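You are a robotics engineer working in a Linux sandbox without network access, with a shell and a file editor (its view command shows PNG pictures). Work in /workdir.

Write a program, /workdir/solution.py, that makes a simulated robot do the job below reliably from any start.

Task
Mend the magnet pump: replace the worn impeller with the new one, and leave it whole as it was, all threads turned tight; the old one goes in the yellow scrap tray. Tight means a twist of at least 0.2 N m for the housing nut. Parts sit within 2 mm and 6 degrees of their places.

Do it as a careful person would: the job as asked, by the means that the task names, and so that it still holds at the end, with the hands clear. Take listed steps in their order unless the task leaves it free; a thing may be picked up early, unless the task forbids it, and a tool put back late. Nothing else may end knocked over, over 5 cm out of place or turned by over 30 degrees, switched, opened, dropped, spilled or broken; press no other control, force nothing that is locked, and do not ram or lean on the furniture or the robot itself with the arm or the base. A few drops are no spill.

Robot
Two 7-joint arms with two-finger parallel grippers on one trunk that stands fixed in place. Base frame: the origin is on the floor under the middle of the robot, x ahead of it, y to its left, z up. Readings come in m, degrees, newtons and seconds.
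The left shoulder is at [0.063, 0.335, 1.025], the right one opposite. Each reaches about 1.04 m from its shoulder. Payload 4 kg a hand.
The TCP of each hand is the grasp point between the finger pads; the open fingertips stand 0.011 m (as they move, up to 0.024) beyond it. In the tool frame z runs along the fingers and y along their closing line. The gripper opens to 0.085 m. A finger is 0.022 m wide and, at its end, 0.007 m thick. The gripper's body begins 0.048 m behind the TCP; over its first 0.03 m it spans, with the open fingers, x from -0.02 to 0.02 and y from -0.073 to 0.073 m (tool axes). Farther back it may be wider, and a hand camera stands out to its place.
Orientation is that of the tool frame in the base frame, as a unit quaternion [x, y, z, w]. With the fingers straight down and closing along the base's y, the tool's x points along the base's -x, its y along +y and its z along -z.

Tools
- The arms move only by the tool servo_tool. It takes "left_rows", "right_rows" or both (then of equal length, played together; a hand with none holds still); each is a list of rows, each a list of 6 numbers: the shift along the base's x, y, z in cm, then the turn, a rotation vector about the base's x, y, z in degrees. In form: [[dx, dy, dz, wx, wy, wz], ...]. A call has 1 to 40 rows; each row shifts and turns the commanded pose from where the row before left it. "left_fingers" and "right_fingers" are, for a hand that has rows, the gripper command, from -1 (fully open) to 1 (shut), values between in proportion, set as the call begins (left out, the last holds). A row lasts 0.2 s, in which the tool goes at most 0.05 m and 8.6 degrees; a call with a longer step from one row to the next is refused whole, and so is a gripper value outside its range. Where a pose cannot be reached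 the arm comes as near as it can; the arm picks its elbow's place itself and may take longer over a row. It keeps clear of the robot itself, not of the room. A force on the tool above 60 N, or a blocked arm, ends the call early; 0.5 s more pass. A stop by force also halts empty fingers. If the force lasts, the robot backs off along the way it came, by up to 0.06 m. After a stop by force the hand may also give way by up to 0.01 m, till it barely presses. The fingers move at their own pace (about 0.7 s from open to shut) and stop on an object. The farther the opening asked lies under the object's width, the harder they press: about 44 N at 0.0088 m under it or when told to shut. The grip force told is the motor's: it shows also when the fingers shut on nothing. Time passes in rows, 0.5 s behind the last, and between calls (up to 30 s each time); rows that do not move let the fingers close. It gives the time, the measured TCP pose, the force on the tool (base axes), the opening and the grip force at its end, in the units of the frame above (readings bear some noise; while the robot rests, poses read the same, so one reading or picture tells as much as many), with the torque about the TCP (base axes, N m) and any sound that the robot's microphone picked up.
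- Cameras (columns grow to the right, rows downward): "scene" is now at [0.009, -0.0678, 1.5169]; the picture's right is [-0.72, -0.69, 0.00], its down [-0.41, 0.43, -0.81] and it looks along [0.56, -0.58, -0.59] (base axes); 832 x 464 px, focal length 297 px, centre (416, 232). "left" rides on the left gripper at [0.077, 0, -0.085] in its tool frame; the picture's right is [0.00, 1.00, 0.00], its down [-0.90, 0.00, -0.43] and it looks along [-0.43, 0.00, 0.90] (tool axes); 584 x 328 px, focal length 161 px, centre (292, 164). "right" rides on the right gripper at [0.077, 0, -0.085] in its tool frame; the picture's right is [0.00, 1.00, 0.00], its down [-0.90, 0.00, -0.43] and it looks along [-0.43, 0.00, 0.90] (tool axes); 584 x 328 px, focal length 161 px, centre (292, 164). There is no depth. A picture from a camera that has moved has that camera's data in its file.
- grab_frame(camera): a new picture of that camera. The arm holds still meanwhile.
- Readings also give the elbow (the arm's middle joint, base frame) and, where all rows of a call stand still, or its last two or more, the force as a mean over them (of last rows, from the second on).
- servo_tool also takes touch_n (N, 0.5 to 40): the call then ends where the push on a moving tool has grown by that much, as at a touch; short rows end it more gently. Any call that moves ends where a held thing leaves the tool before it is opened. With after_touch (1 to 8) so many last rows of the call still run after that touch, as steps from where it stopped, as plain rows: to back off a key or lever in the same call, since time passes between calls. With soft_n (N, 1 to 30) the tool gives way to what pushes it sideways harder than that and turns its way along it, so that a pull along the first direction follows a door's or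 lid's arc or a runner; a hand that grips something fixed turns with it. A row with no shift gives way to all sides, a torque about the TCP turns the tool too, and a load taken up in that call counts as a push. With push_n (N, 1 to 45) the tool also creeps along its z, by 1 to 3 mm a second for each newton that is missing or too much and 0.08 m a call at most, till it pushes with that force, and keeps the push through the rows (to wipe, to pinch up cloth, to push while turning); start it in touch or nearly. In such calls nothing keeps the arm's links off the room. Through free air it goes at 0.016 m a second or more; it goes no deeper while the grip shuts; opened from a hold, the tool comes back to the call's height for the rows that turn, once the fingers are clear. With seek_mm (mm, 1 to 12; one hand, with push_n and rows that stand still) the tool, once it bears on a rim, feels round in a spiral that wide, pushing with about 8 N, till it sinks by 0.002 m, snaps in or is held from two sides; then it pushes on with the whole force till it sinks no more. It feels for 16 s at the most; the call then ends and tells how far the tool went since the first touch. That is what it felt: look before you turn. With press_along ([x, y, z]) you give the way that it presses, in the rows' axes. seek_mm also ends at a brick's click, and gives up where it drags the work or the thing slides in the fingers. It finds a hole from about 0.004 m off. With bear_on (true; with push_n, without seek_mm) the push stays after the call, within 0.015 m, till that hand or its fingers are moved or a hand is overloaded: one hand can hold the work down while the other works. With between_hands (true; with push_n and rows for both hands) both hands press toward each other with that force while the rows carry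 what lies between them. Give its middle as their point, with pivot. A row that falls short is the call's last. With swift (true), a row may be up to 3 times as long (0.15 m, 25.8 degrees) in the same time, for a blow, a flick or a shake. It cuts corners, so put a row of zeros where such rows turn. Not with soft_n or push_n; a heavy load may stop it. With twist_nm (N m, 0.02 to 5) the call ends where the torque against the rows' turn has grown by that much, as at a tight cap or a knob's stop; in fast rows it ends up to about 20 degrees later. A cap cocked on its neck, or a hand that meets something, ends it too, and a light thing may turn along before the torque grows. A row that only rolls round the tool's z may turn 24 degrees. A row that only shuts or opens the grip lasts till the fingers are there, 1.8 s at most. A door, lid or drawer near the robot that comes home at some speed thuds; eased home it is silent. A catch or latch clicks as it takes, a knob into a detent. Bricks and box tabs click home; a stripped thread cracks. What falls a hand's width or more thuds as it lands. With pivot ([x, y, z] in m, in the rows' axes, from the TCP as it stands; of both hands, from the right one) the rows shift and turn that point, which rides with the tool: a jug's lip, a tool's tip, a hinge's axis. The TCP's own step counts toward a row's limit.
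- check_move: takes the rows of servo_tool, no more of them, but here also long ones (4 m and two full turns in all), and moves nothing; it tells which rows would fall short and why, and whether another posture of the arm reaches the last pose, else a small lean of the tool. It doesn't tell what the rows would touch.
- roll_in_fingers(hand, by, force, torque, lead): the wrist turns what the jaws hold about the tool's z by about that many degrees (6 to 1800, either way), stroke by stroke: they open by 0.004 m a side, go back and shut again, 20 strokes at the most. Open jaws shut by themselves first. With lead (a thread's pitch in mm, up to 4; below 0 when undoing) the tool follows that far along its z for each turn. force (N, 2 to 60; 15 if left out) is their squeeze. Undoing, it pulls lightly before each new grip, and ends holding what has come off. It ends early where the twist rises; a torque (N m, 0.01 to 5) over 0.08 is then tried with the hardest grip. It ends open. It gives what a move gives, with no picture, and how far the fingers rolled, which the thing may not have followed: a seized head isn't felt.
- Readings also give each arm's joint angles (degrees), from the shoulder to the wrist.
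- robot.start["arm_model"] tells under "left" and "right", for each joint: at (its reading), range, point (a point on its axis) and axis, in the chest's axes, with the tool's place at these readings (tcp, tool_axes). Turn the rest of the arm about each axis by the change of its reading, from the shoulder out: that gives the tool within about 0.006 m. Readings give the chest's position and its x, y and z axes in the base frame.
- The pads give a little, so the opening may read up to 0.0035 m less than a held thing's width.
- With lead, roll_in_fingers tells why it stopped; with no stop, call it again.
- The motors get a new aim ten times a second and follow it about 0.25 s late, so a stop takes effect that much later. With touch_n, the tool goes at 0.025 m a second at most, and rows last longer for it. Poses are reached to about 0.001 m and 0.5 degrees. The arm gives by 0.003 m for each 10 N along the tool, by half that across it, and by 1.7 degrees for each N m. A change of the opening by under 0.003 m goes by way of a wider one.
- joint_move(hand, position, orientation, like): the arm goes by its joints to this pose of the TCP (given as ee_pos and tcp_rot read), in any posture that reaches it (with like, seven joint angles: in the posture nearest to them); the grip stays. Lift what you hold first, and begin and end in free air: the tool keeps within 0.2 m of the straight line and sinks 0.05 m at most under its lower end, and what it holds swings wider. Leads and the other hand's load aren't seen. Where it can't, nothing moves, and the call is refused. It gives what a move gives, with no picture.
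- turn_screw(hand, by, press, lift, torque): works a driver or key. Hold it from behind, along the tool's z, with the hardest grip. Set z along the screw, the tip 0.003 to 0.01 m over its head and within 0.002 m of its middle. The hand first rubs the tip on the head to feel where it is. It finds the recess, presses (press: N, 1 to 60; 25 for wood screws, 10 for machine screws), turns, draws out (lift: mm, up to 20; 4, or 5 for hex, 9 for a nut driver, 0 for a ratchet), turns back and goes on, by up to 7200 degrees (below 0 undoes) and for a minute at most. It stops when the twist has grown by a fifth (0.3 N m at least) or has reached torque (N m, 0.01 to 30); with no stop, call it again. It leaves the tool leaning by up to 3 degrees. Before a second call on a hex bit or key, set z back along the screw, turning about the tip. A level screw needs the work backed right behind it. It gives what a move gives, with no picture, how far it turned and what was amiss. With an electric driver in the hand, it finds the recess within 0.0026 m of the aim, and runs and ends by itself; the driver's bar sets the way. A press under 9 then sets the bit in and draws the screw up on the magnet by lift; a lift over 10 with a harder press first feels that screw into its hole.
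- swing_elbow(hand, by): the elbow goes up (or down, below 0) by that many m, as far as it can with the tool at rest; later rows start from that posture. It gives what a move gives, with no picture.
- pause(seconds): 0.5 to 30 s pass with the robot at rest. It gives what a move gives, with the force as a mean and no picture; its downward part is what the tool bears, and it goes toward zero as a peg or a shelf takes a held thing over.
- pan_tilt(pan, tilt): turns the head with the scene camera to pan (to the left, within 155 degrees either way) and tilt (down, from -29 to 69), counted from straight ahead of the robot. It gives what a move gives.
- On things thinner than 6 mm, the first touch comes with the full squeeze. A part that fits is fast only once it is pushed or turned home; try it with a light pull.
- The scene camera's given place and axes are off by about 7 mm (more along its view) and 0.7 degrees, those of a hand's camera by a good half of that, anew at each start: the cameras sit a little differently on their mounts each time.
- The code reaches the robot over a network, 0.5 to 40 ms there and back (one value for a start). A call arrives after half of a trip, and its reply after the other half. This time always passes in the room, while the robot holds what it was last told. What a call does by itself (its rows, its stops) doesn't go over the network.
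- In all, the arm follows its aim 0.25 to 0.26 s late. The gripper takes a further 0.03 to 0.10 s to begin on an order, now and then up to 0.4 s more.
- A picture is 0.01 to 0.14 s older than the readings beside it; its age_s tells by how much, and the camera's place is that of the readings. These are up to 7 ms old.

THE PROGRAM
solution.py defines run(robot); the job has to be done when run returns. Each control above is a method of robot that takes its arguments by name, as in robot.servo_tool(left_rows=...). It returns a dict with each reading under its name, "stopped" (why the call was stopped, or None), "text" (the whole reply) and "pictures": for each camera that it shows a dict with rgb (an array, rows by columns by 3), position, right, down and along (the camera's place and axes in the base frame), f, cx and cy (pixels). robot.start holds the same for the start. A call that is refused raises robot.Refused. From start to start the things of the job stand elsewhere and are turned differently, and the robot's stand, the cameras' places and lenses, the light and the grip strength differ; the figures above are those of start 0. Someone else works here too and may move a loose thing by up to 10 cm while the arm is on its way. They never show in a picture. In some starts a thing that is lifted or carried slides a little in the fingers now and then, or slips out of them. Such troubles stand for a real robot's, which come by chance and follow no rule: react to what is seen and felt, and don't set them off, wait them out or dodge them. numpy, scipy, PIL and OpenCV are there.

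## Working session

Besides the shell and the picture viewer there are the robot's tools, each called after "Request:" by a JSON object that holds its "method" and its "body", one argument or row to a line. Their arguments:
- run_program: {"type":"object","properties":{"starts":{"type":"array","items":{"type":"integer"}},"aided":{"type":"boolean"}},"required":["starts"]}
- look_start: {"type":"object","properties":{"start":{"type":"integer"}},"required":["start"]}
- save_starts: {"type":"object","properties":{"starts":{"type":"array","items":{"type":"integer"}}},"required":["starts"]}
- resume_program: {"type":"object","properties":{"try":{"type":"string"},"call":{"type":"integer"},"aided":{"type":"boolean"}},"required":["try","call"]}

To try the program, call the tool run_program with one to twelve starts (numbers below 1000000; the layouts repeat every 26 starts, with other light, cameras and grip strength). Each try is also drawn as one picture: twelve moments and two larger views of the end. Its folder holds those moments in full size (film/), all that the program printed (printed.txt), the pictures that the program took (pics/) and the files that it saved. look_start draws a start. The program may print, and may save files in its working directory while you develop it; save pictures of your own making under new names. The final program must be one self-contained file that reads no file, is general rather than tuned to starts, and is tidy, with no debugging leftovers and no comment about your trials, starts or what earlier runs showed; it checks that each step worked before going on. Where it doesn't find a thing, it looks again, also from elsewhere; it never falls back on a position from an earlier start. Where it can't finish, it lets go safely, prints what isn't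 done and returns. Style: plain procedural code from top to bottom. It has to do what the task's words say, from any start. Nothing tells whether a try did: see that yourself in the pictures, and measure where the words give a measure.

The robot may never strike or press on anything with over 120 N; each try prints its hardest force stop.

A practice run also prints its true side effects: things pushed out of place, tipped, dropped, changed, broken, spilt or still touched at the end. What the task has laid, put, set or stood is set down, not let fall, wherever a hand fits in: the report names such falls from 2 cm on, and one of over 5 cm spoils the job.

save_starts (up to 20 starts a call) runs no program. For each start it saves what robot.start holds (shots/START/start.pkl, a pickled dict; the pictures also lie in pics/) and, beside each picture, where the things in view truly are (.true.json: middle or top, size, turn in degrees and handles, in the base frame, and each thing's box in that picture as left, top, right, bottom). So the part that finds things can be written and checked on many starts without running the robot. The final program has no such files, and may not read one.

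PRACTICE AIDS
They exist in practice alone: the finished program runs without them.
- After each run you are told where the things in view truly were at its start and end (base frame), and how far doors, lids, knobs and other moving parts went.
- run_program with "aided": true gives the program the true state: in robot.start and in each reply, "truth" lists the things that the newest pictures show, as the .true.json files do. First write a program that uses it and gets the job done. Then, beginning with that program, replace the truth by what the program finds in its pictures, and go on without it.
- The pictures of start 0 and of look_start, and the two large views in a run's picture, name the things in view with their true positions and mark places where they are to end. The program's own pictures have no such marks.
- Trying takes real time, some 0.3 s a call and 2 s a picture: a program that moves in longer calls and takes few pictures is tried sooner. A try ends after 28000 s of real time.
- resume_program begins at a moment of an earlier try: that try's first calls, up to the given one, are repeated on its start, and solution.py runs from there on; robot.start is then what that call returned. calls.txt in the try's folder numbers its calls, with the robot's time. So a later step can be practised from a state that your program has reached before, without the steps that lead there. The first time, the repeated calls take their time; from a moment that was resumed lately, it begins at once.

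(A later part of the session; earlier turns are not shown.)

```bash
cd /workdir && cat src/b_space.py src/c_motion.py
```

```text
# ---------------------------------------------------------------- room on the bench

def seat_of(name):
    """Where a part sits in the finished pump."""
    offset = STUDS[NUTS.index(name)] if name in NUTS else 0
    return compose(S['pump'], np.r_[offset + (SEAT[kind_of(name)] - SEAT['housing']) * UP, 0, 0, 0])


def cells_without(views, test):
    """The cells of the map where most views fail a test of colour, specks left out."""
    cells = ndimage.binary_closing(colour_share(views, S['bench'], test)[0] < 0.45, iterations=2, border_value=1)
    cells = ndimage.binary_opening(cells, iterations=2, border_value=1)
    cells &= (distances(S['pump']) > 0.105) & ~in_box(MAP, S['tray'], TRAY_HALF + 0.012)
    for name, pose in S['parts'].items():
        cells &= distances(pose) > shape_of(name)['radius'] + 0.025
    return cells


def map_bench(views):
    """Mark where the bench ends, and how high things may stand that are no part of the job."""
    near_pump = distances(S['pump']) < 0.3
    pictures = [from_above(view, MAP, S['bench']) for view in views]
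    S['greenness'] = np.percentile(np.concatenate([greenness(rgb[valid & near_pump]) for rgb, valid in pictures]), 60)
    edge = ndimage.percentile_filter(cells_without(views, is_bench).argmin(axis=0), 30, 181)
    S['off bench'] = np.arange(MAP_SIZE[0])[:, None] < edge
    strange = ndimage.binary_opening(cells_without(views, may_be_bench) & ~S['off bench'], iterations=2)
    S['strange'] = strange * np.clip(1.5 * MAP_CELL * ndimage.distance_transform_edt(strange), 0.09, 0.27)
    # Parts are not looked for off the bench or on other things; at first the new impeller is one of the small ones.
    S['barred'] = S['off bench'] | ndimage.binary_opening(strange, iterations=2 if 'new impeller' in S['parts'] else 16)


def note_changes(view):
    """Mark the cells where a view shows something that the map does not explain."""
    blocks = [block for _, blocks in known_things() for block in blocks]
    explained = ndimage.binary_dilation(silhouette(view, blocks) | (view['free'] == 0), iterations=5)
    image, valid = from_above(dict(view, free=(~explained).astype(np.uint8)), MAP, S['bench'])
    valid &= distances(view['eye']) < 1.5 * (view['eye'][2] - S['bench'])
    valid &= ~ndimage.binary_dilation(S['off bench'] | (S['strange'] > 0), iterations=6)
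    S['doubtful'][valid] = HOUSING_HEIGHT * ndimage.binary_opening(valid & ~may_be_bench(image), iterations=2)[valid]


def height_map(without=None, strange=True):
    """How high over the bench things reach in each cell of the map."""
    studs = [posed(box_corners((0.003, 0.003), 0, PIN_TIP['nut'] - SEAT['nut']), seat_of(nut)) for nut in NUTS]
    heights = np.zeros(MAP_SIZE)
    for name, blocks in known_things(but=without) + [('studs', studs)]:
        for block in blocks:
            corners = np.round((block[:, 1::-1] - MAP_CORNER[::-1]) / MAP_CELL).astype(np.int32)
            top = cv2.fillConvexPoly(np.zeros(MAP_SIZE), cv2.convexHull(corners), block[:, 2].max() - S['bench'])
            if name == 'tray':
                top[in_box(MAP, S['tray'], TRAY_HALF - 0.008)] = TRAY_FLOOR
            heights = np.maximum(heights, top)
    return np.max([heights, S['strange'], S['doubtful']], axis=0) if strange else heights


def room_under(points, heights, within):
    """How high each point is over the highest thing within some distance of it."""
    cells = np.clip(np.round((points[:, :2] - MAP_CORNER) / MAP_CELL).astype(int), 0, np.array(MAP_SIZE) - 1)
    return points[:, 2] - S['bench'] - ndimage.maximum_filter(heights, 2 * round(within / MAP_CELL) + 1)[tuple(cells.T)]


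def hand_points(width):
    """Points on the gripper, its camera and the wrist, in the hand frame."""
    camera_box = [(x, y, z) for x in (-0.1, -0.075, -0.05) for y in (-0.025, 0, 0.025) for z in (0.062, 0.11)]
    wrist = [0.046 * heading(angle) + z * UP for angle in range(0, 360, 45) for z in (0.09, 0.13, 0.17, 0.22, 0.28)]
    return np.vstack(gripper_boxes(width) + [camera_box, wrist])


def held_points():
    return posed(outline(shape_of(S['held'])), S['grip']) if S['held'] else np.zeros((0, 3))


def clearance(points, heights):
    """The least distance from these points to anything that stands on the bench, up to 0.02."""
    cells = np.argwhere(heights > TRAY_FLOOR)
    xy, tops = MAP_CORNER + cells * MAP_CELL, S['bench'] + heights[tuple(cells.T)]
    near = ((xy > points[:, :2].min(0) - 0.02) & (xy < points[:, :2].max(0) + 0.02)).all(1)
    near &= tops > points[:, 2].min() - 0.02
    points = points[points[:, 2] < tops[near].max(initial=0) + 0.02]
    level = ((points[:, None, :2] - xy[near]) ** 2).sum(2)
    return np.sqrt((level + np.maximum(points[:, 2:] - tops[near], 0) ** 2).min(initial=0.02 ** 2))


def easy_yaw(place):
    """The hand's turn with the wrist in the middle of its range: the camera looks at the shoulder."""
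    return 180 + np.degrees(np.arctan2(place[1] - SHOULDER[1], place[0] - SHOULDER[0]))


def swing_of(hand):
    return nearest_angle(hand[5] - easy_yaw(hand), 0)


def leaning(place, lean, yaw):
    """A hand pose that leans about the fingers' closing line; above 0, the camera is on top."""
    return np.r_[place[:3], lean * heading(yaw + 90)[:2], yaw]


def in_reach(pose):
    return WRIST_REACH[0] <= np.linalg.norm(posed(WRIST_TO_TCP * UP, pose) - SHOULDER) <= WRIST_REACH[1]


def lean_into_reach(pose):
    """The pose, with the fingers leant away from the shoulder as far as the arm's length needs."""
    pose = np.array(pose, float)
    for _ in range(120):
        if np.linalg.norm(posed(WRIST_TO_TCP * UP, pose) - SHOULDER) <= WRIST_REACH[1]:
            break
        pose[3:5] += 0.5 * heading(easy_yaw(pose) + 90)[:2]
    return pose


def awkwardness(hand):
    """What a hand pose's turn and tilt are worth in lost room; endless where the arm cannot take it."""
    swing, tilt = abs(swing_of(hand)), tilt_of(hand)
    if swing > 150 or tilt > MOST_LEAN + 5 or not (in_reach(hand) and in_reach(raised(hand, 0.015))):
        return np.inf
    return 0.00003 * swing + 0.0003 * max(swing - 120, 0) + 0.00002 * tilt + 0.000002 * swing * tilt


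def grasps_of(name, pose):
    """Hand poses that take a part, each with a cost: round its waist (its foot if it is upside down),
    the more in line with it the better, or, where it lies, across its bulk in any way."""
    shape = shape_of(name)
    waist, reach = shape['waist'] * UP * (1 if tilt_of(pose) < 150 else 0.2), shape['grasp'] - shape['waist']
    level = np.degrees(np.arctan2(pose[4], pose[3])) + 90 if tilt_of(pose) else easy_yaw(pose)
    yaws = level - pose[5] + np.arange(0, 360, 15)
    leans = [*range(-100, -40, 5), *range(-40, 40, 2), *range(40, 240, 5)]
    if shape is HOUSING:
        yaws, leans = range(75, 286, 15), range(-30, 45, 3)
    for yaw in yaws:
        for lean in leans:
            depth = 0.3 * shape['radius'] * abs(np.sin(np.radians(lean))) * (shape is not HOUSING)
            cost = 0.0006 * min(abs(lean), 10) + 0.0001 * abs(lean) + 0.0001 * abs(yaw - 180) * (shape is HOUSING)
            beyond = max(lean - MOST_LEAN + 2, LEAST_LEAN + 2 - lean, 0)
            cost += 0.035 * (beyond > 0) + 0.0001 * beyond
            yield cost, compose(pose, backed(leaning(waist, lean, yaw), reach - depth))
    if shape is not HOUSING and not is_level(pose):
        bulk = posed(outline(shape), pose)
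        for turn in range(0, 360, 15):
            across = (bulk - bulk.mean(0)) @ heading(level + turn + 90)
            middle = bulk.mean(0) + heading(level + turn + 90) * (across.min() + across.max()) / 2
            for lean in range(-20, 61, 10):
                yield 0.06 + 0.012 * abs(heading(2 * turn)[1]), backed(leaning(middle, lean, level + turn), reach)


def best_grasp(name, pose):
    """The grasp with most room and least cost that is not like one that has missed; None if there is none."""
    shape, heights = shape_of(name), height_map(name)
    floor = max(posed(outline(shape), pose)[:, 2].min(), S['bench'])
    fingers = [box for width in np.arange(shape['width'], 0, -0.015) for box in gripper_boxes(width)[:2]]
    points = np.vstack([hand_points(shape['open']), *fingers])
    least = np.where(points[:, 2] < 0.02, floor + 0.0015, S['bench'] + 0.01)
    options = [(cost + awkwardness(hand), hand) for cost, hand in grasps_of(name, pose)]
    best = (-np.inf, None)
    for cost, hand in sorted(options, key=lambda pair: pair[0]):
        if 0.02 - cost <= best[0]:
            break
        lift = max((least - posed(points, hand)[:, 2]).max(), 0)
        if lift > 0.005:
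            continue
        hand = raised(hand, lift)
        rooms = np.array([clearance(posed(points, backed(hand, back)), heights) for back in (0, 0.006, 0.02, 0.04)])
        turns = np.array([(axes_of(hand) * axes_of(other).inv()).magnitude() for other in S['missed']])
        cost += 3 * lift + 0.1 * (rooms < 0.001).sum() + 0.05 * np.exp(-(turns / 0.4) ** 2).sum()
        best = max(best, (rooms.min() - cost, hand), key=lambda pair: pair[0])
    log('  best grasp', best[0]) #D
    return best[1]


def hand_for(pose, yaw=None):
    """The hand pose that puts the held part at a pose; a round part is turned to suit the yaw."""
    pose = np.array(pose, float)
    if yaw is not None:
        pose[5] = yaw - inverse(S['grip'])[5]
    return compose(pose, inverse(S['grip']))


def is_square(grip):
    """Whether the fingers close square to the axis of a part that they hold so."""
    return abs(axes_of(grip).apply(UP)[1]) < 0.15


def hands_to_lay(place):
    """Hand poses that stand the held part on a place or, where the hand cannot lean that far, lay it on its side."""
    x, _, z = axes_of(S['grip']).apply(UP)
    yaws = easy_yaw(place) + np.arange(-120, 121, 15)
    if is_square(S['grip']) and LEAST_LEAN <= np.degrees(np.arctan2(-x, z)) <= MOST_LEAN:
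        return [hand_for(np.r_[place[:3], 0, 0, 0], yaw) for yaw in yaws]
    lean = min(range(0, MOST_LEAN - 3, 2),
               key=lambda lean: abs(tilt_of(compose(leaning(place, lean, 0), S['grip'])) - LYING_TILT) + 0.7 * lean)
    hands = [leaning(place, lean, yaw) for yaw in yaws]
    loads = [posed(held_points(), hand) for hand in hands]
    return [hand + np.r_[place[:3] - [*load.mean(0)[:2], load[:, 2].min()], 0, 0, 0] for hand, load in zip(hands, loads)]


def best_hand(hands):
    """Of these hand poses, the one with most room round the opened hand, and a score for it.
    A part that is laid on its side needs room to be taken again from the side of its head."""
    heights, points = height_map(), hand_points(shape_of(S['held'])['open'])
    scores = []
    for hand in hands:
        score, part = clearance(posed(points, hand), heights) - awkwardness(hand), compose(hand, S['grip'])
        if not is_level(part):
            again = leaning(hand, -25, np.degrees(np.arctan2(part[4], part[3])) + 90)
            score = min(score, max(clearance(posed(points, again), heights) - awkwardness(again), -0.02)) + 0.1 * score
        scores.append(score)
    return hands[np.argmax(scores)], max(scores)


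def free_spot():
    """A place on the bench for the held part, with room for the hand, in easy reach and close by."""
    radius, heights = shape_of(S['held'])['radius'], height_map()
    tray = in_box(MAP, S['tray'], TRAY_HALF)
    from_low = ndimage.distance_transform_edt((heights == 0) & ~tray) * MAP_CELL - max(radius + 0.025, 0.06)
    from_tall = ndimage.distance_transform_edt(heights < 0.058) * MAP_CELL - max(radius + 0.04, 0.085)
    from_edge = ndimage.distance_transform_edt(~S['off bench']) * MAP_CELL - max(radius + 0.03, 0.09)
    room = np.min([from_low, from_tall, from_edge, 0.705 - distances(SHOULDER), distances(SHOULDER) - 0.45], axis=0)
    score = 20 * np.minimum(room, 0) - distances(here())
    for share in (0.25, 0.5, 0.75):
        score -= 0.1 * in_box(here()[:2] + share * (MAP - here()[:2]), S['tray'], TRAY_HALF + 0.01)
    best = (-np.inf, None)
    for _ in range(30):
        cell = np.unravel_index(score.argmax(), MAP_SIZE)
        spot = np.append(MAP[cell], S['bench'])
        if score[cell] <= best[0]:
            break
        best = max(best, (score[cell] + 40 * min(best_hand(hands_to_lay(spot))[1] - 0.012, 0), spot),
                   key=lambda pair: pair[0])
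        score[distances(spot) < 0.03] = -np.inf
    if best[1] is None:
        raise RuntimeError(f'there is no room to put the {S["held"]} down')
    return best[1]

# ---------------------------------------------------------------- motion

class Mishap(RuntimeError):
    """Something went wrong that another try may put right."""


def as_hand(pose):
    """The pose, with its turn counted the way the wrist goes."""
    return np.r_[pose[:5], easy_yaw(pose) + swing_of(pose)]


def here():
    return as_hand(pose_of(S['reply']['right_ee_pos'], Rot.from_quat(S['reply']['right_tcp_rot']) * DOWN.inv()))


def held_pose():
    return compose(here(), S['grip'])


def opening():
    return S['reply']['right_gripper_width']


def holds(name):
    return abs(opening() - shape_of(name)['width']) < 0.005


def upward_force():
    return S['reply'].get('right_mean force', S['reply']['right_contact_force'])[2]


def lose(name, trouble):
    """Give up knowing where a part is, and begin the step anew."""
    S['lost'].add(name)
    raise Mishap(f'the {name} {trouble}')


def servo(robot, rows, width=None, **stops):
    """Play rows on the right arm, with the fingers sent to a width; tells if it was stopped."""
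    if width is not None:
        stops['right_fingers'] = float(np.clip(1 - 2 * width / WIDE_OPEN, -1, 1))
    rows = np.array(rows, float).tolist()
    for first in range(0, len(rows), 40):
        S['reply'] = robot.servo_tool(right_rows=rows[first:first + 40], **stops)
        trace(rows[first:first + 40], stops) #D
        name = S['held']
        if name and ('left the tool' in str(S['reply']['stopped']) or opening() < LEAST_HOLD):
            S['parts'][name], S['held'] = held_pose(), None
            lose(name, 'slipped out of the fingers')
        if S['reply']['stopped']:
            return True
    return False


def rows_along(path, step=0.04):
    rows = []
    for start, end in zip(path, path[1:]):
        count = max(np.linalg.norm((end - start)[:3]) / step, np.linalg.norm((end - start)[3:]) / 8, 1)
        poses = np.linspace(start, end, int(np.ceil(count)) + 1)
        rows += [np.r_[100 * (b - a)[:3], (axes_of(b) * axes_of(a).inv()).as_rotvec(degrees=True)]
                 for a, b in zip(poses, poses[1:])]
    return rows


def roll_rows(angle, per_row=24):
    """Rows that turn the hand about the fingers, anticlockwise as seen from above."""
    count = int(np.ceil(abs(angle) / per_row))
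    return [np.r_[0, 0, 0, axes_of(here()).apply(UP) * angle / count]] * count


def rise_row(by):
    return [np.r_[0, 0, 100 * by, 0, 0, 0]]


def move(robot, pose, width=None, step=0.04, **stops):
    return servo(robot, rows_along([here(), as_hand(pose)], step), width, **stops)


def rise(robot, by, **stops):
    return move(robot, lean_into_reach(raised(here(), by)), **stops)


def settle(robot, pose, within=0.0004):
    """Close in on a pose that the hand has all but reached."""
    for _ in range(5):
        error = as_hand(pose) - here()
        if apart(pose, here()) < within and abs(error[2]) < 0.0008 and np.abs(error[3:]).max() < 0.6:
            return
        move(robot, here() + error * (0.7 if np.abs(error[:3]).max() < 0.002 else 1))


def feel_down(robot, depth, touch=2.5, step=0.001):
    """Lower the hand till it touches something; tells whether it did."""
    count = int(np.ceil(depth / step))
    return servo(robot, rise_row(-depth / count) * count, touch_n=touch)


def set_fingers(robot, width):
    servo(robot, STILL * 3, width)


def safe_level(way, width):
    """The least height of the TCP at which the hand and its load pass over everything on a way."""
    level = max(pose[2] for pose in way)
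    if 'strange' not in S:
        return level
    # A part that is lost may lie on top of anything.
    heights = height_map() + max([0] + [shape_of(name)['size'] for name in S['lost']])
    points = np.vstack([hand_points(width), held_points()])
    for pose in way:
        world = posed(points, lean_into_reach(np.r_[pose[:2], level, pose[3:]]))
        level += max(0.015 - room_under(world, heights, 0.012).min(), 0)
    return level


def travel(robot, goal, width=None):
    """Rise as far as the things on the way need, cross over, and come down to the goal."""
    start, goal = here(), as_hand(lean_into_reach(goal))
    way = np.linspace(start, goal, int(max(apart(start, goal) / 0.02, np.linalg.norm((goal - start)[3:]) / 4)) + 2)
    level = way[:, 2] = safe_level(way, max(opening(), width or 0))
    way = [lean_into_reach(pose) for pose in way]
    rows = rows_along([start, way[0]]) + STILL * int(level > start[2] + 0.004)
    rows += rows_along(way[:-1:2] + way[-1:], 0.045) + STILL * int(level > goal[2] + 0.004)
    if servo(robot, rows + rows_along([way[-1], goal]) + STILL, width):
        raise Mishap('the arm met something on its way')
    if np.linalg.norm((here() - goal)[:3]) > 0.01 or np.abs(here() - goal)[3:].max() > 5:
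        raise Mishap('the arm did not get where it was sent')


def ready_arm(robot):
    """Give the right arm an elbow-up posture, high over the bench's front edge."""
    pose = np.r_[0.52, -0.55, S['bench'] + 0.255, 0, 0, 170]
    try:
        S['reply'] = robot.joint_move(hand='right', position=pose[:3].tolist(), like=[-25, 30, 0, 80, 0, 70, 10],
                                      orientation=(axes_of(pose) * DOWN).as_quat().tolist())
    except robot.Refused:
        move(robot, pose)


def look(robot):
    picture = robot.grab_frame(camera='right')['pictures']['right']
    # The camera's stated place and the TCP's reading disagree by a small constant shift.
    S['shifts'].append(picture['position'] - posed(CAMERA_IN_HAND, here()))
    view = {'rgb': balanced(picture['rgb'], S['gains']), 'eye': picture['position'] - np.mean(S['shifts'], axis=0),
            'axes': np.array([picture['right'], picture['down'], picture['along']]).T, 'hand': here(),
            'f': picture['f'], 'centre': np.array([picture['cx'], picture['cy']]) - 0.5}
    load = [posed(block, S['grip']) for block in blocks_of(shape_of(S['held']), 0.006)] if S['held'] else []
    view['free'] = unhidden(view, gripper_boxes(opening()) + load)
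    keep(view) #D
    if 'strange' in S:
        note_changes(view)
    return view


def viewpoint(place, swing, height, past=0.0, tilt=0.0):
    """A hand pose past a place, so that the camera is more over it; tilt turns its look more downward."""
    yaw = easy_yaw(place) + swing
    return leaning(np.r_[(place[:3] + past * heading(yaw))[:2], S['bench'] + height], tilt, yaw)


def go_over(robot, pose, width=None):
    """Go to a pose, or to as far over it as it takes to keep clear."""
    travel(robot, np.r_[pose[:2], safe_level([pose], max(opening(), width or 0)), pose[3:]], width)


def look_from(robot, pose, width=None):
    go_over(robot, pose, width)
    return look(robot)
```

```bash
cd /workdir && sed -n 1,330p src/a_vision.py
```

```text
"""Replace the impeller of the magnet pump, with the right arm and its hand camera.

Lengths are in m and angles in degrees. A pose is a place, tilts about x and y, and a turn about z.
A part's place is the middle of its foot. The hand frame has its origin at the TCP and its z back
along the fingers; the fingers close along its y and the camera looks toward its +x.
"""
from contextlib import suppress

import cv2
import numpy as np
from scipy import ndimage
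from scipy.optimize import least_squares
from scipy.spatial.transform import Rotation as Rot

# ---------------------------------------------------------------- dimensions

BENCH_GUESS = 0.725
SHOULDER = np.array([0.06, -0.33, 1.025])
WRIST_TO_TCP = 0.3095
WRIST_REACH = (0.3, 0.722)
LEAST_LEAN, MOST_LEAN = -25, 66
CAMERA_IN_HAND = np.array([-0.077, 0.0, 0.085])
DOWN = Rot.from_quat([0, 1, 0, 0])
UP = np.array([0.0, 0.0, 1.0])
WIDE_OPEN = 0.085
LEAST_HOLD = 0.007
STILL = [np.zeros(6)]

STUDS = [0.05 * np.array([np.cos(a), np.sin(a), 0]) for a in np.radians([0, 110, -110])]
NUTS = ['first nut', 'second nut', 'third nut']
PALE = ['new impeller', 'housing', 'plate']
PITCH = 0.001
THREAD = 0.0065
STROKE = 192
# The twists asked of a nut, one after the other where the fingers slip on it first.
TIGHT = (0.37, 0.37, 0.35, 0.33, 0.3, 0.3, 0.28, 0.28)
NUT_FREE = 0.033
# Heights over the bench of the feet of the fitted parts, and of the pins that guide them.
SEAT = {'impeller': 0.032, 'housing': 0.060, 'nut': 0.066}
PIN_TIP = {'impeller': 0.0645, 'housing': 0.075, 'nut': 0.075}
# Offsets in the hand's axes at which a part is tried on its pins.
PROBES = 0.001 * np.array([(0, 0, 0), (1.2, 0, 0), (-1.2, 0, 0), (0, 0, 0), (0, 1.2, 0), (0, -1.2, 0), (2.4, 0, 0),
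                           (-2.4, 0, 0), (0, 0, 0), (1.4, 1.4, 0), (-1.4, 1.4, 0), (-1.4, -1.4, 0), (1.4, -1.4, 0)])
PLATE_HALF = np.array([0.068, 0.068])
TRAY_HALF = np.array([0.065, 0.055])
TRAY_HEIGHT = 0.03
TRAY_FLOOR = 0.004
HOUSING_HEIGHT = 0.056
LYING_TILT = 75
SWELL = 0.0001
GOOD_MARK = 0.5

# A shape has rings (x, y, z, radius) that show as edges. Cylinders (x, y, radius, foot, top) hide
# them and make up its bulk. It is gripped round its waist, with the TCP at grasp over its foot.
NUT = {
    'rings': [(0, 0, 0.029, 0.0119), (0, 0, 0.029, 0.0037), (0, 0, 0.020, 0.0119), (0, 0, 0.0, 0.006)],
    'bulk': [(0, 0, 0.0119, 0.020, 0.029), (0, 0, 0.006, 0.0, 0.020)],
    'waist': 0.023, 'grasp': 0.0425, 'width': 0.0245, 'open': 0.042, 'radius': 0.013, 'size': 0.032,
}
IMPELLER = {
    'rings': [(0, 0, 0.044, 0.026), (0, 0, 0.044, 0.011), (0, 0, 0.032, 0.026), (0, 0, 0.0, 0.018)],
    'bulk': [(0, 0, 0.026, 0.032, 0.044), (0, 0, 0.018, 0.0, 0.032)],
    'waist': 0.038, 'grasp': 0.053, 'width': 0.052, 'open': 0.068, 'radius': 0.026, 'size': 0.055,
}
HOUSING = {
    'rings': [(0, 0, 0.006, 0.061), (0, 0, 0.023, 0.034), (0, 0, 0.056, 0.012), (0, 0, 0.056, 0.008)]
    + [(x, y, 0.006, 0.0035) for x, y, _ in STUDS],
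    'bulk': [(0, 0, 0.061, 0.0, 0.006), (0, 0, 0.034, 0.006, 0.023), (0, 0, 0.012, 0.023, 0.056)]
    + [(x, 0, 0.0075, 0.008, 0.023) for x in (-0.04, -0.05, -0.06, -0.07)],
    'waist': 0.045, 'grasp': 0.053, 'width': 0.0235, 'open': 0.045, 'radius': 0.077, 'size': 0.1,
}
PUMP = {
    'rings': HOUSING['rings'][:4] + [(x, y, z + 0.006, r) for x, y, _ in STUDS for _, _, z, r in NUT['rings'][:2]],
    'bulk': HOUSING['bulk']
    + [(x, y, r, a + 0.006, b + 0.006) for x, y, _ in STUDS for _, _, r, a, b in NUT['bulk']],
    'waist': 0.0,
}
PUMP_BODY = {'bulk': [(0, 0, 0.034, -0.055, -0.008), (0, 0, 0.061, -0.008, 0.0)]}
SHAPES = {'nut': NUT, 'impeller': IMPELLER, 'housing': HOUSING}

# The bench map: its corner, its cells' size and their number along x and y.
MAP_CORNER = np.array([0.40, -0.85])
MAP_CELL = 0.004
MAP_SIZE = (175, 290)
MAP = MAP_CORNER + np.moveaxis(np.indices(MAP_SIZE), 0, -1) * MAP_CELL

# What the robot has read and found out so far.
S = {}


# ---------------------------------------------------------------- poses

def axes_of(pose):
    return Rot.from_rotvec([pose[3], pose[4], 0], degrees=True) * Rot.from_euler('z', pose[5], degrees=True)


def pose_of(place, axes):
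    turn = nearest_angle(2 * np.degrees(np.arctan2(*axes.as_quat()[2:])), 0)
    return np.r_[place, (axes * Rot.from_euler('z', -turn, degrees=True)).as_rotvec(degrees=True)[:2], turn]


def posed(points, pose):
    return axes_of(pose).apply(points) + pose[:3]


def compose(outer, inner):
    return pose_of(posed(inner[:3], outer), axes_of(outer) * axes_of(inner))


def inverse(pose):
    return pose_of(-axes_of(pose).inv().apply(pose[:3]), axes_of(pose).inv())


def raised(pose, by):
    return pose + np.r_[0, 0, by, 0, 0, 0]


def backed(pose, by):
    """The pose, drawn back along its own z."""
    return np.r_[posed(by * UP, pose), pose[3:]]


def tilt_of(pose):
    return np.hypot(pose[3], pose[4])


def is_level(pose):
    """Whether a pose is exactly upright or upside down."""
    return abs(nearest_angle(tilt_of(pose), 0, 180)) < 0.01


def angle_between(a, b):
    """The angle between the z axes of two poses."""
    return np.degrees(np.arccos(np.clip(axes_of(a).apply(UP) @ axes_of(b).apply(UP), -1, 1)))


def apart(a, b):
    return np.hypot(a[0] - b[0], a[1] - b[1])


def heading(angle):
    return np.array([np.cos(np.radians(angle)), np.sin(np.radians(angle)), 0 * angle])


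def nearest_angle(angle, to, period=360):
    return to + (angle - to + period / 2) % period - period / 2


# ---------------------------------------------------------------- shapes

def kind_of(name):
    return name.split()[-1]


def shape_of(name):
    return SHAPES[kind_of(name)]


def centred(shape):
    """The shape without what lies off its axis."""
    return dict(shape, **{key: [item for item in shape[key] if item[:2] == (0, 0)] for key in ('rings', 'bulk')})


def blocks_of(shape, grow=0.0):
    """Points on the rims of each cylinder of a shape."""
    circle = np.array([heading(angle) for angle in range(0, 360, 20)])
    return np.array([np.vstack([circle * (radius + grow) + [x, y, z] for z in (foot - grow, top + grow)])
                     for x, y, radius, foot, top in shape['bulk']])


def outline(shape, grow=0.0):
    return np.vstack(blocks_of(shape, grow))


def box_corners(half, foot, top):
    return np.array([(i * half[0], j * half[1], z) for i in (-1, 1) for j in (-1, 1) for z in (foot, top)])


def gripper_boxes(width):
    """The fingers, their links and the palm as boxes in the hand frame, each a grid of points."""
    inner, tip = width / 2, -0.0245 + 1.7 * width ** 2
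    spans = [(0.011, inner, inner + 0.008, tip, 0.02),
             (0.013, inner + 0.006, inner + 0.018, tip + 0.02, 0.03),
             (0.019, inner + 0.006, inner + 0.032, tip + 0.045, 0.05),
             (0.02, 0, 0.073, 0.048, 0.06)]
    return [np.array([(x, side * y, z) for x in (-half, 0, half) for y in np.linspace(y0, y1, 4) for z in (z0, z1)])
            for half, y0, y1, z0, z1 in spans for side in (-1, 1)]


def known_things(but=None):
    """What stands on the bench as (name, convex blocks of points), the lowest first."""
    things = [('plate', [posed(box_corners(PLATE_HALF, -SEAT['housing'], -0.048), S['pump'])]),
              ('tray', [posed(box_corners(TRAY_HALF + 0.004, -TRAY_FLOOR, TRAY_HEIGHT), S['tray'])]),
              ('body', [posed(block, S['pump']) for block in blocks_of(PUMP_BODY)])]
    return things + [(name, [posed(block, pose) for block in blocks_of(shape_of(name), 0.002)])
                     for name, pose in S['parts'].items() if name not in (but, S['held'], *S['lost'])]


# ---------------------------------------------------------------- vision

def camera(view, mount=None):
    """The place and axes of a view's camera, corrected for the way it really sits on the hand."""
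    mount = S['mount'] if mount is None else mount
    return view['eye'] + view['axes'] @ mount[:3], view['axes'] @ cv2.Rodrigues(mount[3:])[0]


def project(view, points, mount=None):
    eye, axes = camera(view, mount)
    d = (points - eye) @ axes
    return d[..., :2] / np.maximum(d[..., 2:], 1e-3) * view['f'] + view['centre']


def silhouette(view, blocks):
    """The pixels of a view that convex blocks of points cover."""
    covered = np.zeros(view['rgb'].shape[:2], np.uint8)
    for block in blocks:
        pixels = np.clip(project(view, block), -3000, 3000)
        cv2.fillConvexPoly(covered, cv2.convexHull(np.round(pixels).astype(np.int32)), 1)
    return covered > 0


def in_frame(view, pose):
    """The view, with its camera given in the frame of a pose."""
    return dict(view, eye=posed(view['eye'], inverse(pose)), axes=axes_of(pose).inv().as_matrix() @ view['axes'])


def in_hand_frame(view):
    return dict(in_frame(view, view['hand']), eye=CAMERA_IN_HAND)


def unhidden(view, blocks):
    """The pixels of a view that these blocks of points in the hand frame leave free."""
    return np.pad(~silhouette(in_hand_frame(view), blocks)[3:-3, 3:-3], 3).astype(np.uint8)


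def sample(image, pixels, how=cv2.INTER_LINEAR):
    pixels = np.clip(pixels, -10, 5000).astype(np.float32)
    return cv2.remap(image, pixels[..., 0], pixels[..., 1], how)


def level_grid(corner, size, cell):
    return corner + np.moveaxis(np.indices(size), 0, -1) * cell


def from_above(view, grid, z):
    """The view redrawn on a level grid, and where it is valid."""
    pixels = project(view, np.dstack([grid, np.full(grid.shape[:2], z)]))
    return sample(view['rgb'], pixels), sample(view['free'], pixels, cv2.INTER_NEAREST) > 0


def ring_votes(views, grid, z, radius):
    """For each cell, how well the edges follow a level ring round it: about 1 for a whole ring."""
    cell = grid[1, 0, 0] - grid[0, 0, 0]
    n = int(radius / cell) + 3
    x, y = np.indices((2 * n + 1, 2 * n + 1)) - n
    ring = np.exp(-0.5 * (np.hypot(x, y) - radius / cell) ** 2 / 0.6)
    ring, angle = (ring / ring.sum()).astype(np.float32), np.arctan2(y, x).astype(np.float32)
    along, across, seen = np.zeros((3,) + grid.shape[:2], np.float32)
    for view in views:
        image, valid = from_above(view, grid, z)
        valid = ndimage.binary_erosion(valid)
        gx, gy = (cv2.Sobel(image, cv2.CV_32F, a, 1 - a) / 8 for a in (0, 1))
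        weight = valid / ((gx ** 2 + gy ** 2).sum(2) + 60)
        along += (gx ** 2 - gy ** 2).sum(2) * weight
        across += (2 * gx * gy).sum(2) * weight
        seen += valid
    votes = cv2.filter2D(along, -1, ring * np.cos(2 * angle)) + cv2.filter2D(across, -1, ring * np.sin(2 * angle))
    return votes / np.maximum(cv2.filter2D(seen, -1, ring), 0.8)


def scan(view, shape, z, middle, reach, cell):
    """Likely places of an upright shape with its foot at height z, the likeliest first."""
    rings = centred(shape)['rings']
    half = reach + rings[0][3]
    grid = level_grid(np.array(middle[:2]) - half, (int(2 * half / cell) + 1,) * 2, cell)
    score = np.mean([ring_votes([view], grid, z + h, r) for _, _, h, r in rings], axis=0)
    near = np.linalg.norm(grid - middle[:2], axis=2) <= reach
    peaks = np.argwhere((score == ndimage.maximum_filter(score, 7)) & near)
    peaks = sorted(map(tuple, peaks), key=lambda peak: -score[peak])[:3]
    return [(score[peak], np.append(grid[peak], z)) for peak in peaks]


def scan_turn(views, shape, pose, trust=0.0):
    """The pose, turned about its axis to where the rings off that axis fit best, and how well they do.
    Small turns are given a start of trust."""
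    views, grid = [in_frame(view, pose) for view in views], level_grid(np.full(2, -0.07), (141, 141), 0.001)
    rings = {ring[2:] for ring in shape['rings'] if ring[:2] != (0, 0)}
    score = ndimage.maximum_filter(np.mean([ring_votes(views, grid, h, r) for h, r in rings], axis=0), 3)
    turns = np.arange(-180, 180)
    spots = np.array([Rot.from_euler('z', turns[:, None], degrees=True).apply(stud) for stud in STUDS])
    votes = sample(score, (spots[..., 1::-1] + 0.07) / 0.001).mean(0) + trust * (np.abs(turns) <= 20)
    return pose + np.r_[0, 0, 0, 0, 0, turns[votes.argmax()]], votes.max()


def hidden(eye, points, cylinders):
    """Which points the cylinders hide from an eye."""
    out, ray = np.zeros(len(points), bool), eye - points
    for x, y, radius, foot, top in cylinders:
        ends = np.array([[foot + 0.0003], [top - 0.0003]])
        t0, t1 = np.sort(np.clip((ends - points[:, 2]) / ray[:, 2], 0, 1), axis=0)
        start = points[:, :2] - [x, y]
        t = np.clip(-(start * ray[:, :2]).sum(1) / (ray[:, :2] ** 2).sum(1), t0, t1)
        out |= (t1 > t0) & (np.linalg.norm(start + t[:, None] * ray[:, :2], axis=1) < radius - 0.00005)
    return out


def find_edges(view, pixels, normals, window):
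    """How far along each normal the best edge lies, and whether there is one."""
    steps = np.arange(-window - 0.5, window + 0.51, 0.25)
    colours = sample(view['rgb'], pixels[:, None] + normals[:, None] * steps[None, :, None], cv2.INTER_CUBIC)
    slope, steps = np.linalg.norm(colours[:, 4:] - colours[:, :-4], axis=2), steps[2:-2]
    a, b, c = slope[:, :-2], slope[:, 1:-1], slope[:, 2:]
    peaks = b * ((b >= a) & (b > c)) * np.exp(-0.5 * (steps[1:-1] / window) ** 2)
    best = np.arange(len(pixels)), peaks.argmax(1)
    offset = steps[1:-1][best[1]] + 0.125 * (a - c)[best] / np.minimum((a - 2 * b + c)[best], -1e-6)
    return np.clip(offset, -window, window), (peaks[best] > 0) & (b[best] > 10)


def edges_of(shape, eye):
    """Points on a shape's rings and on the flanks of its cylinders as seen from an eye in its frame,
    with the outward way, the way along the edge and the number of the ring or cylinder for each."""
    edges = []
    for k, (x, y, z, radius) in enumerate(shape['rings']):
        for angle in np.linspace(0, 360, int(14 + 1300 * radius), endpoint=False):
            edges.append([x, y, z, radius, angle, 0, k])
    for k, (_, _, radius, foot, top) in enumerate(centred(shape)['bulk']):
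        half = np.degrees(np.arccos(min(radius / np.hypot(eye[0], eye[1]), 1)))
        steps = int(250 * (top - foot) * np.hypot(eye[0], eye[1]) / np.linalg.norm(eye)) * (half > 30)
        for z in np.linspace(foot, top, steps + 2)[1:-1]:
            edges += [[0, 0, z, radius, np.degrees(np.arctan2(eye[1], eye[0])) + side, 1, len(shape['rings']) + k]
```

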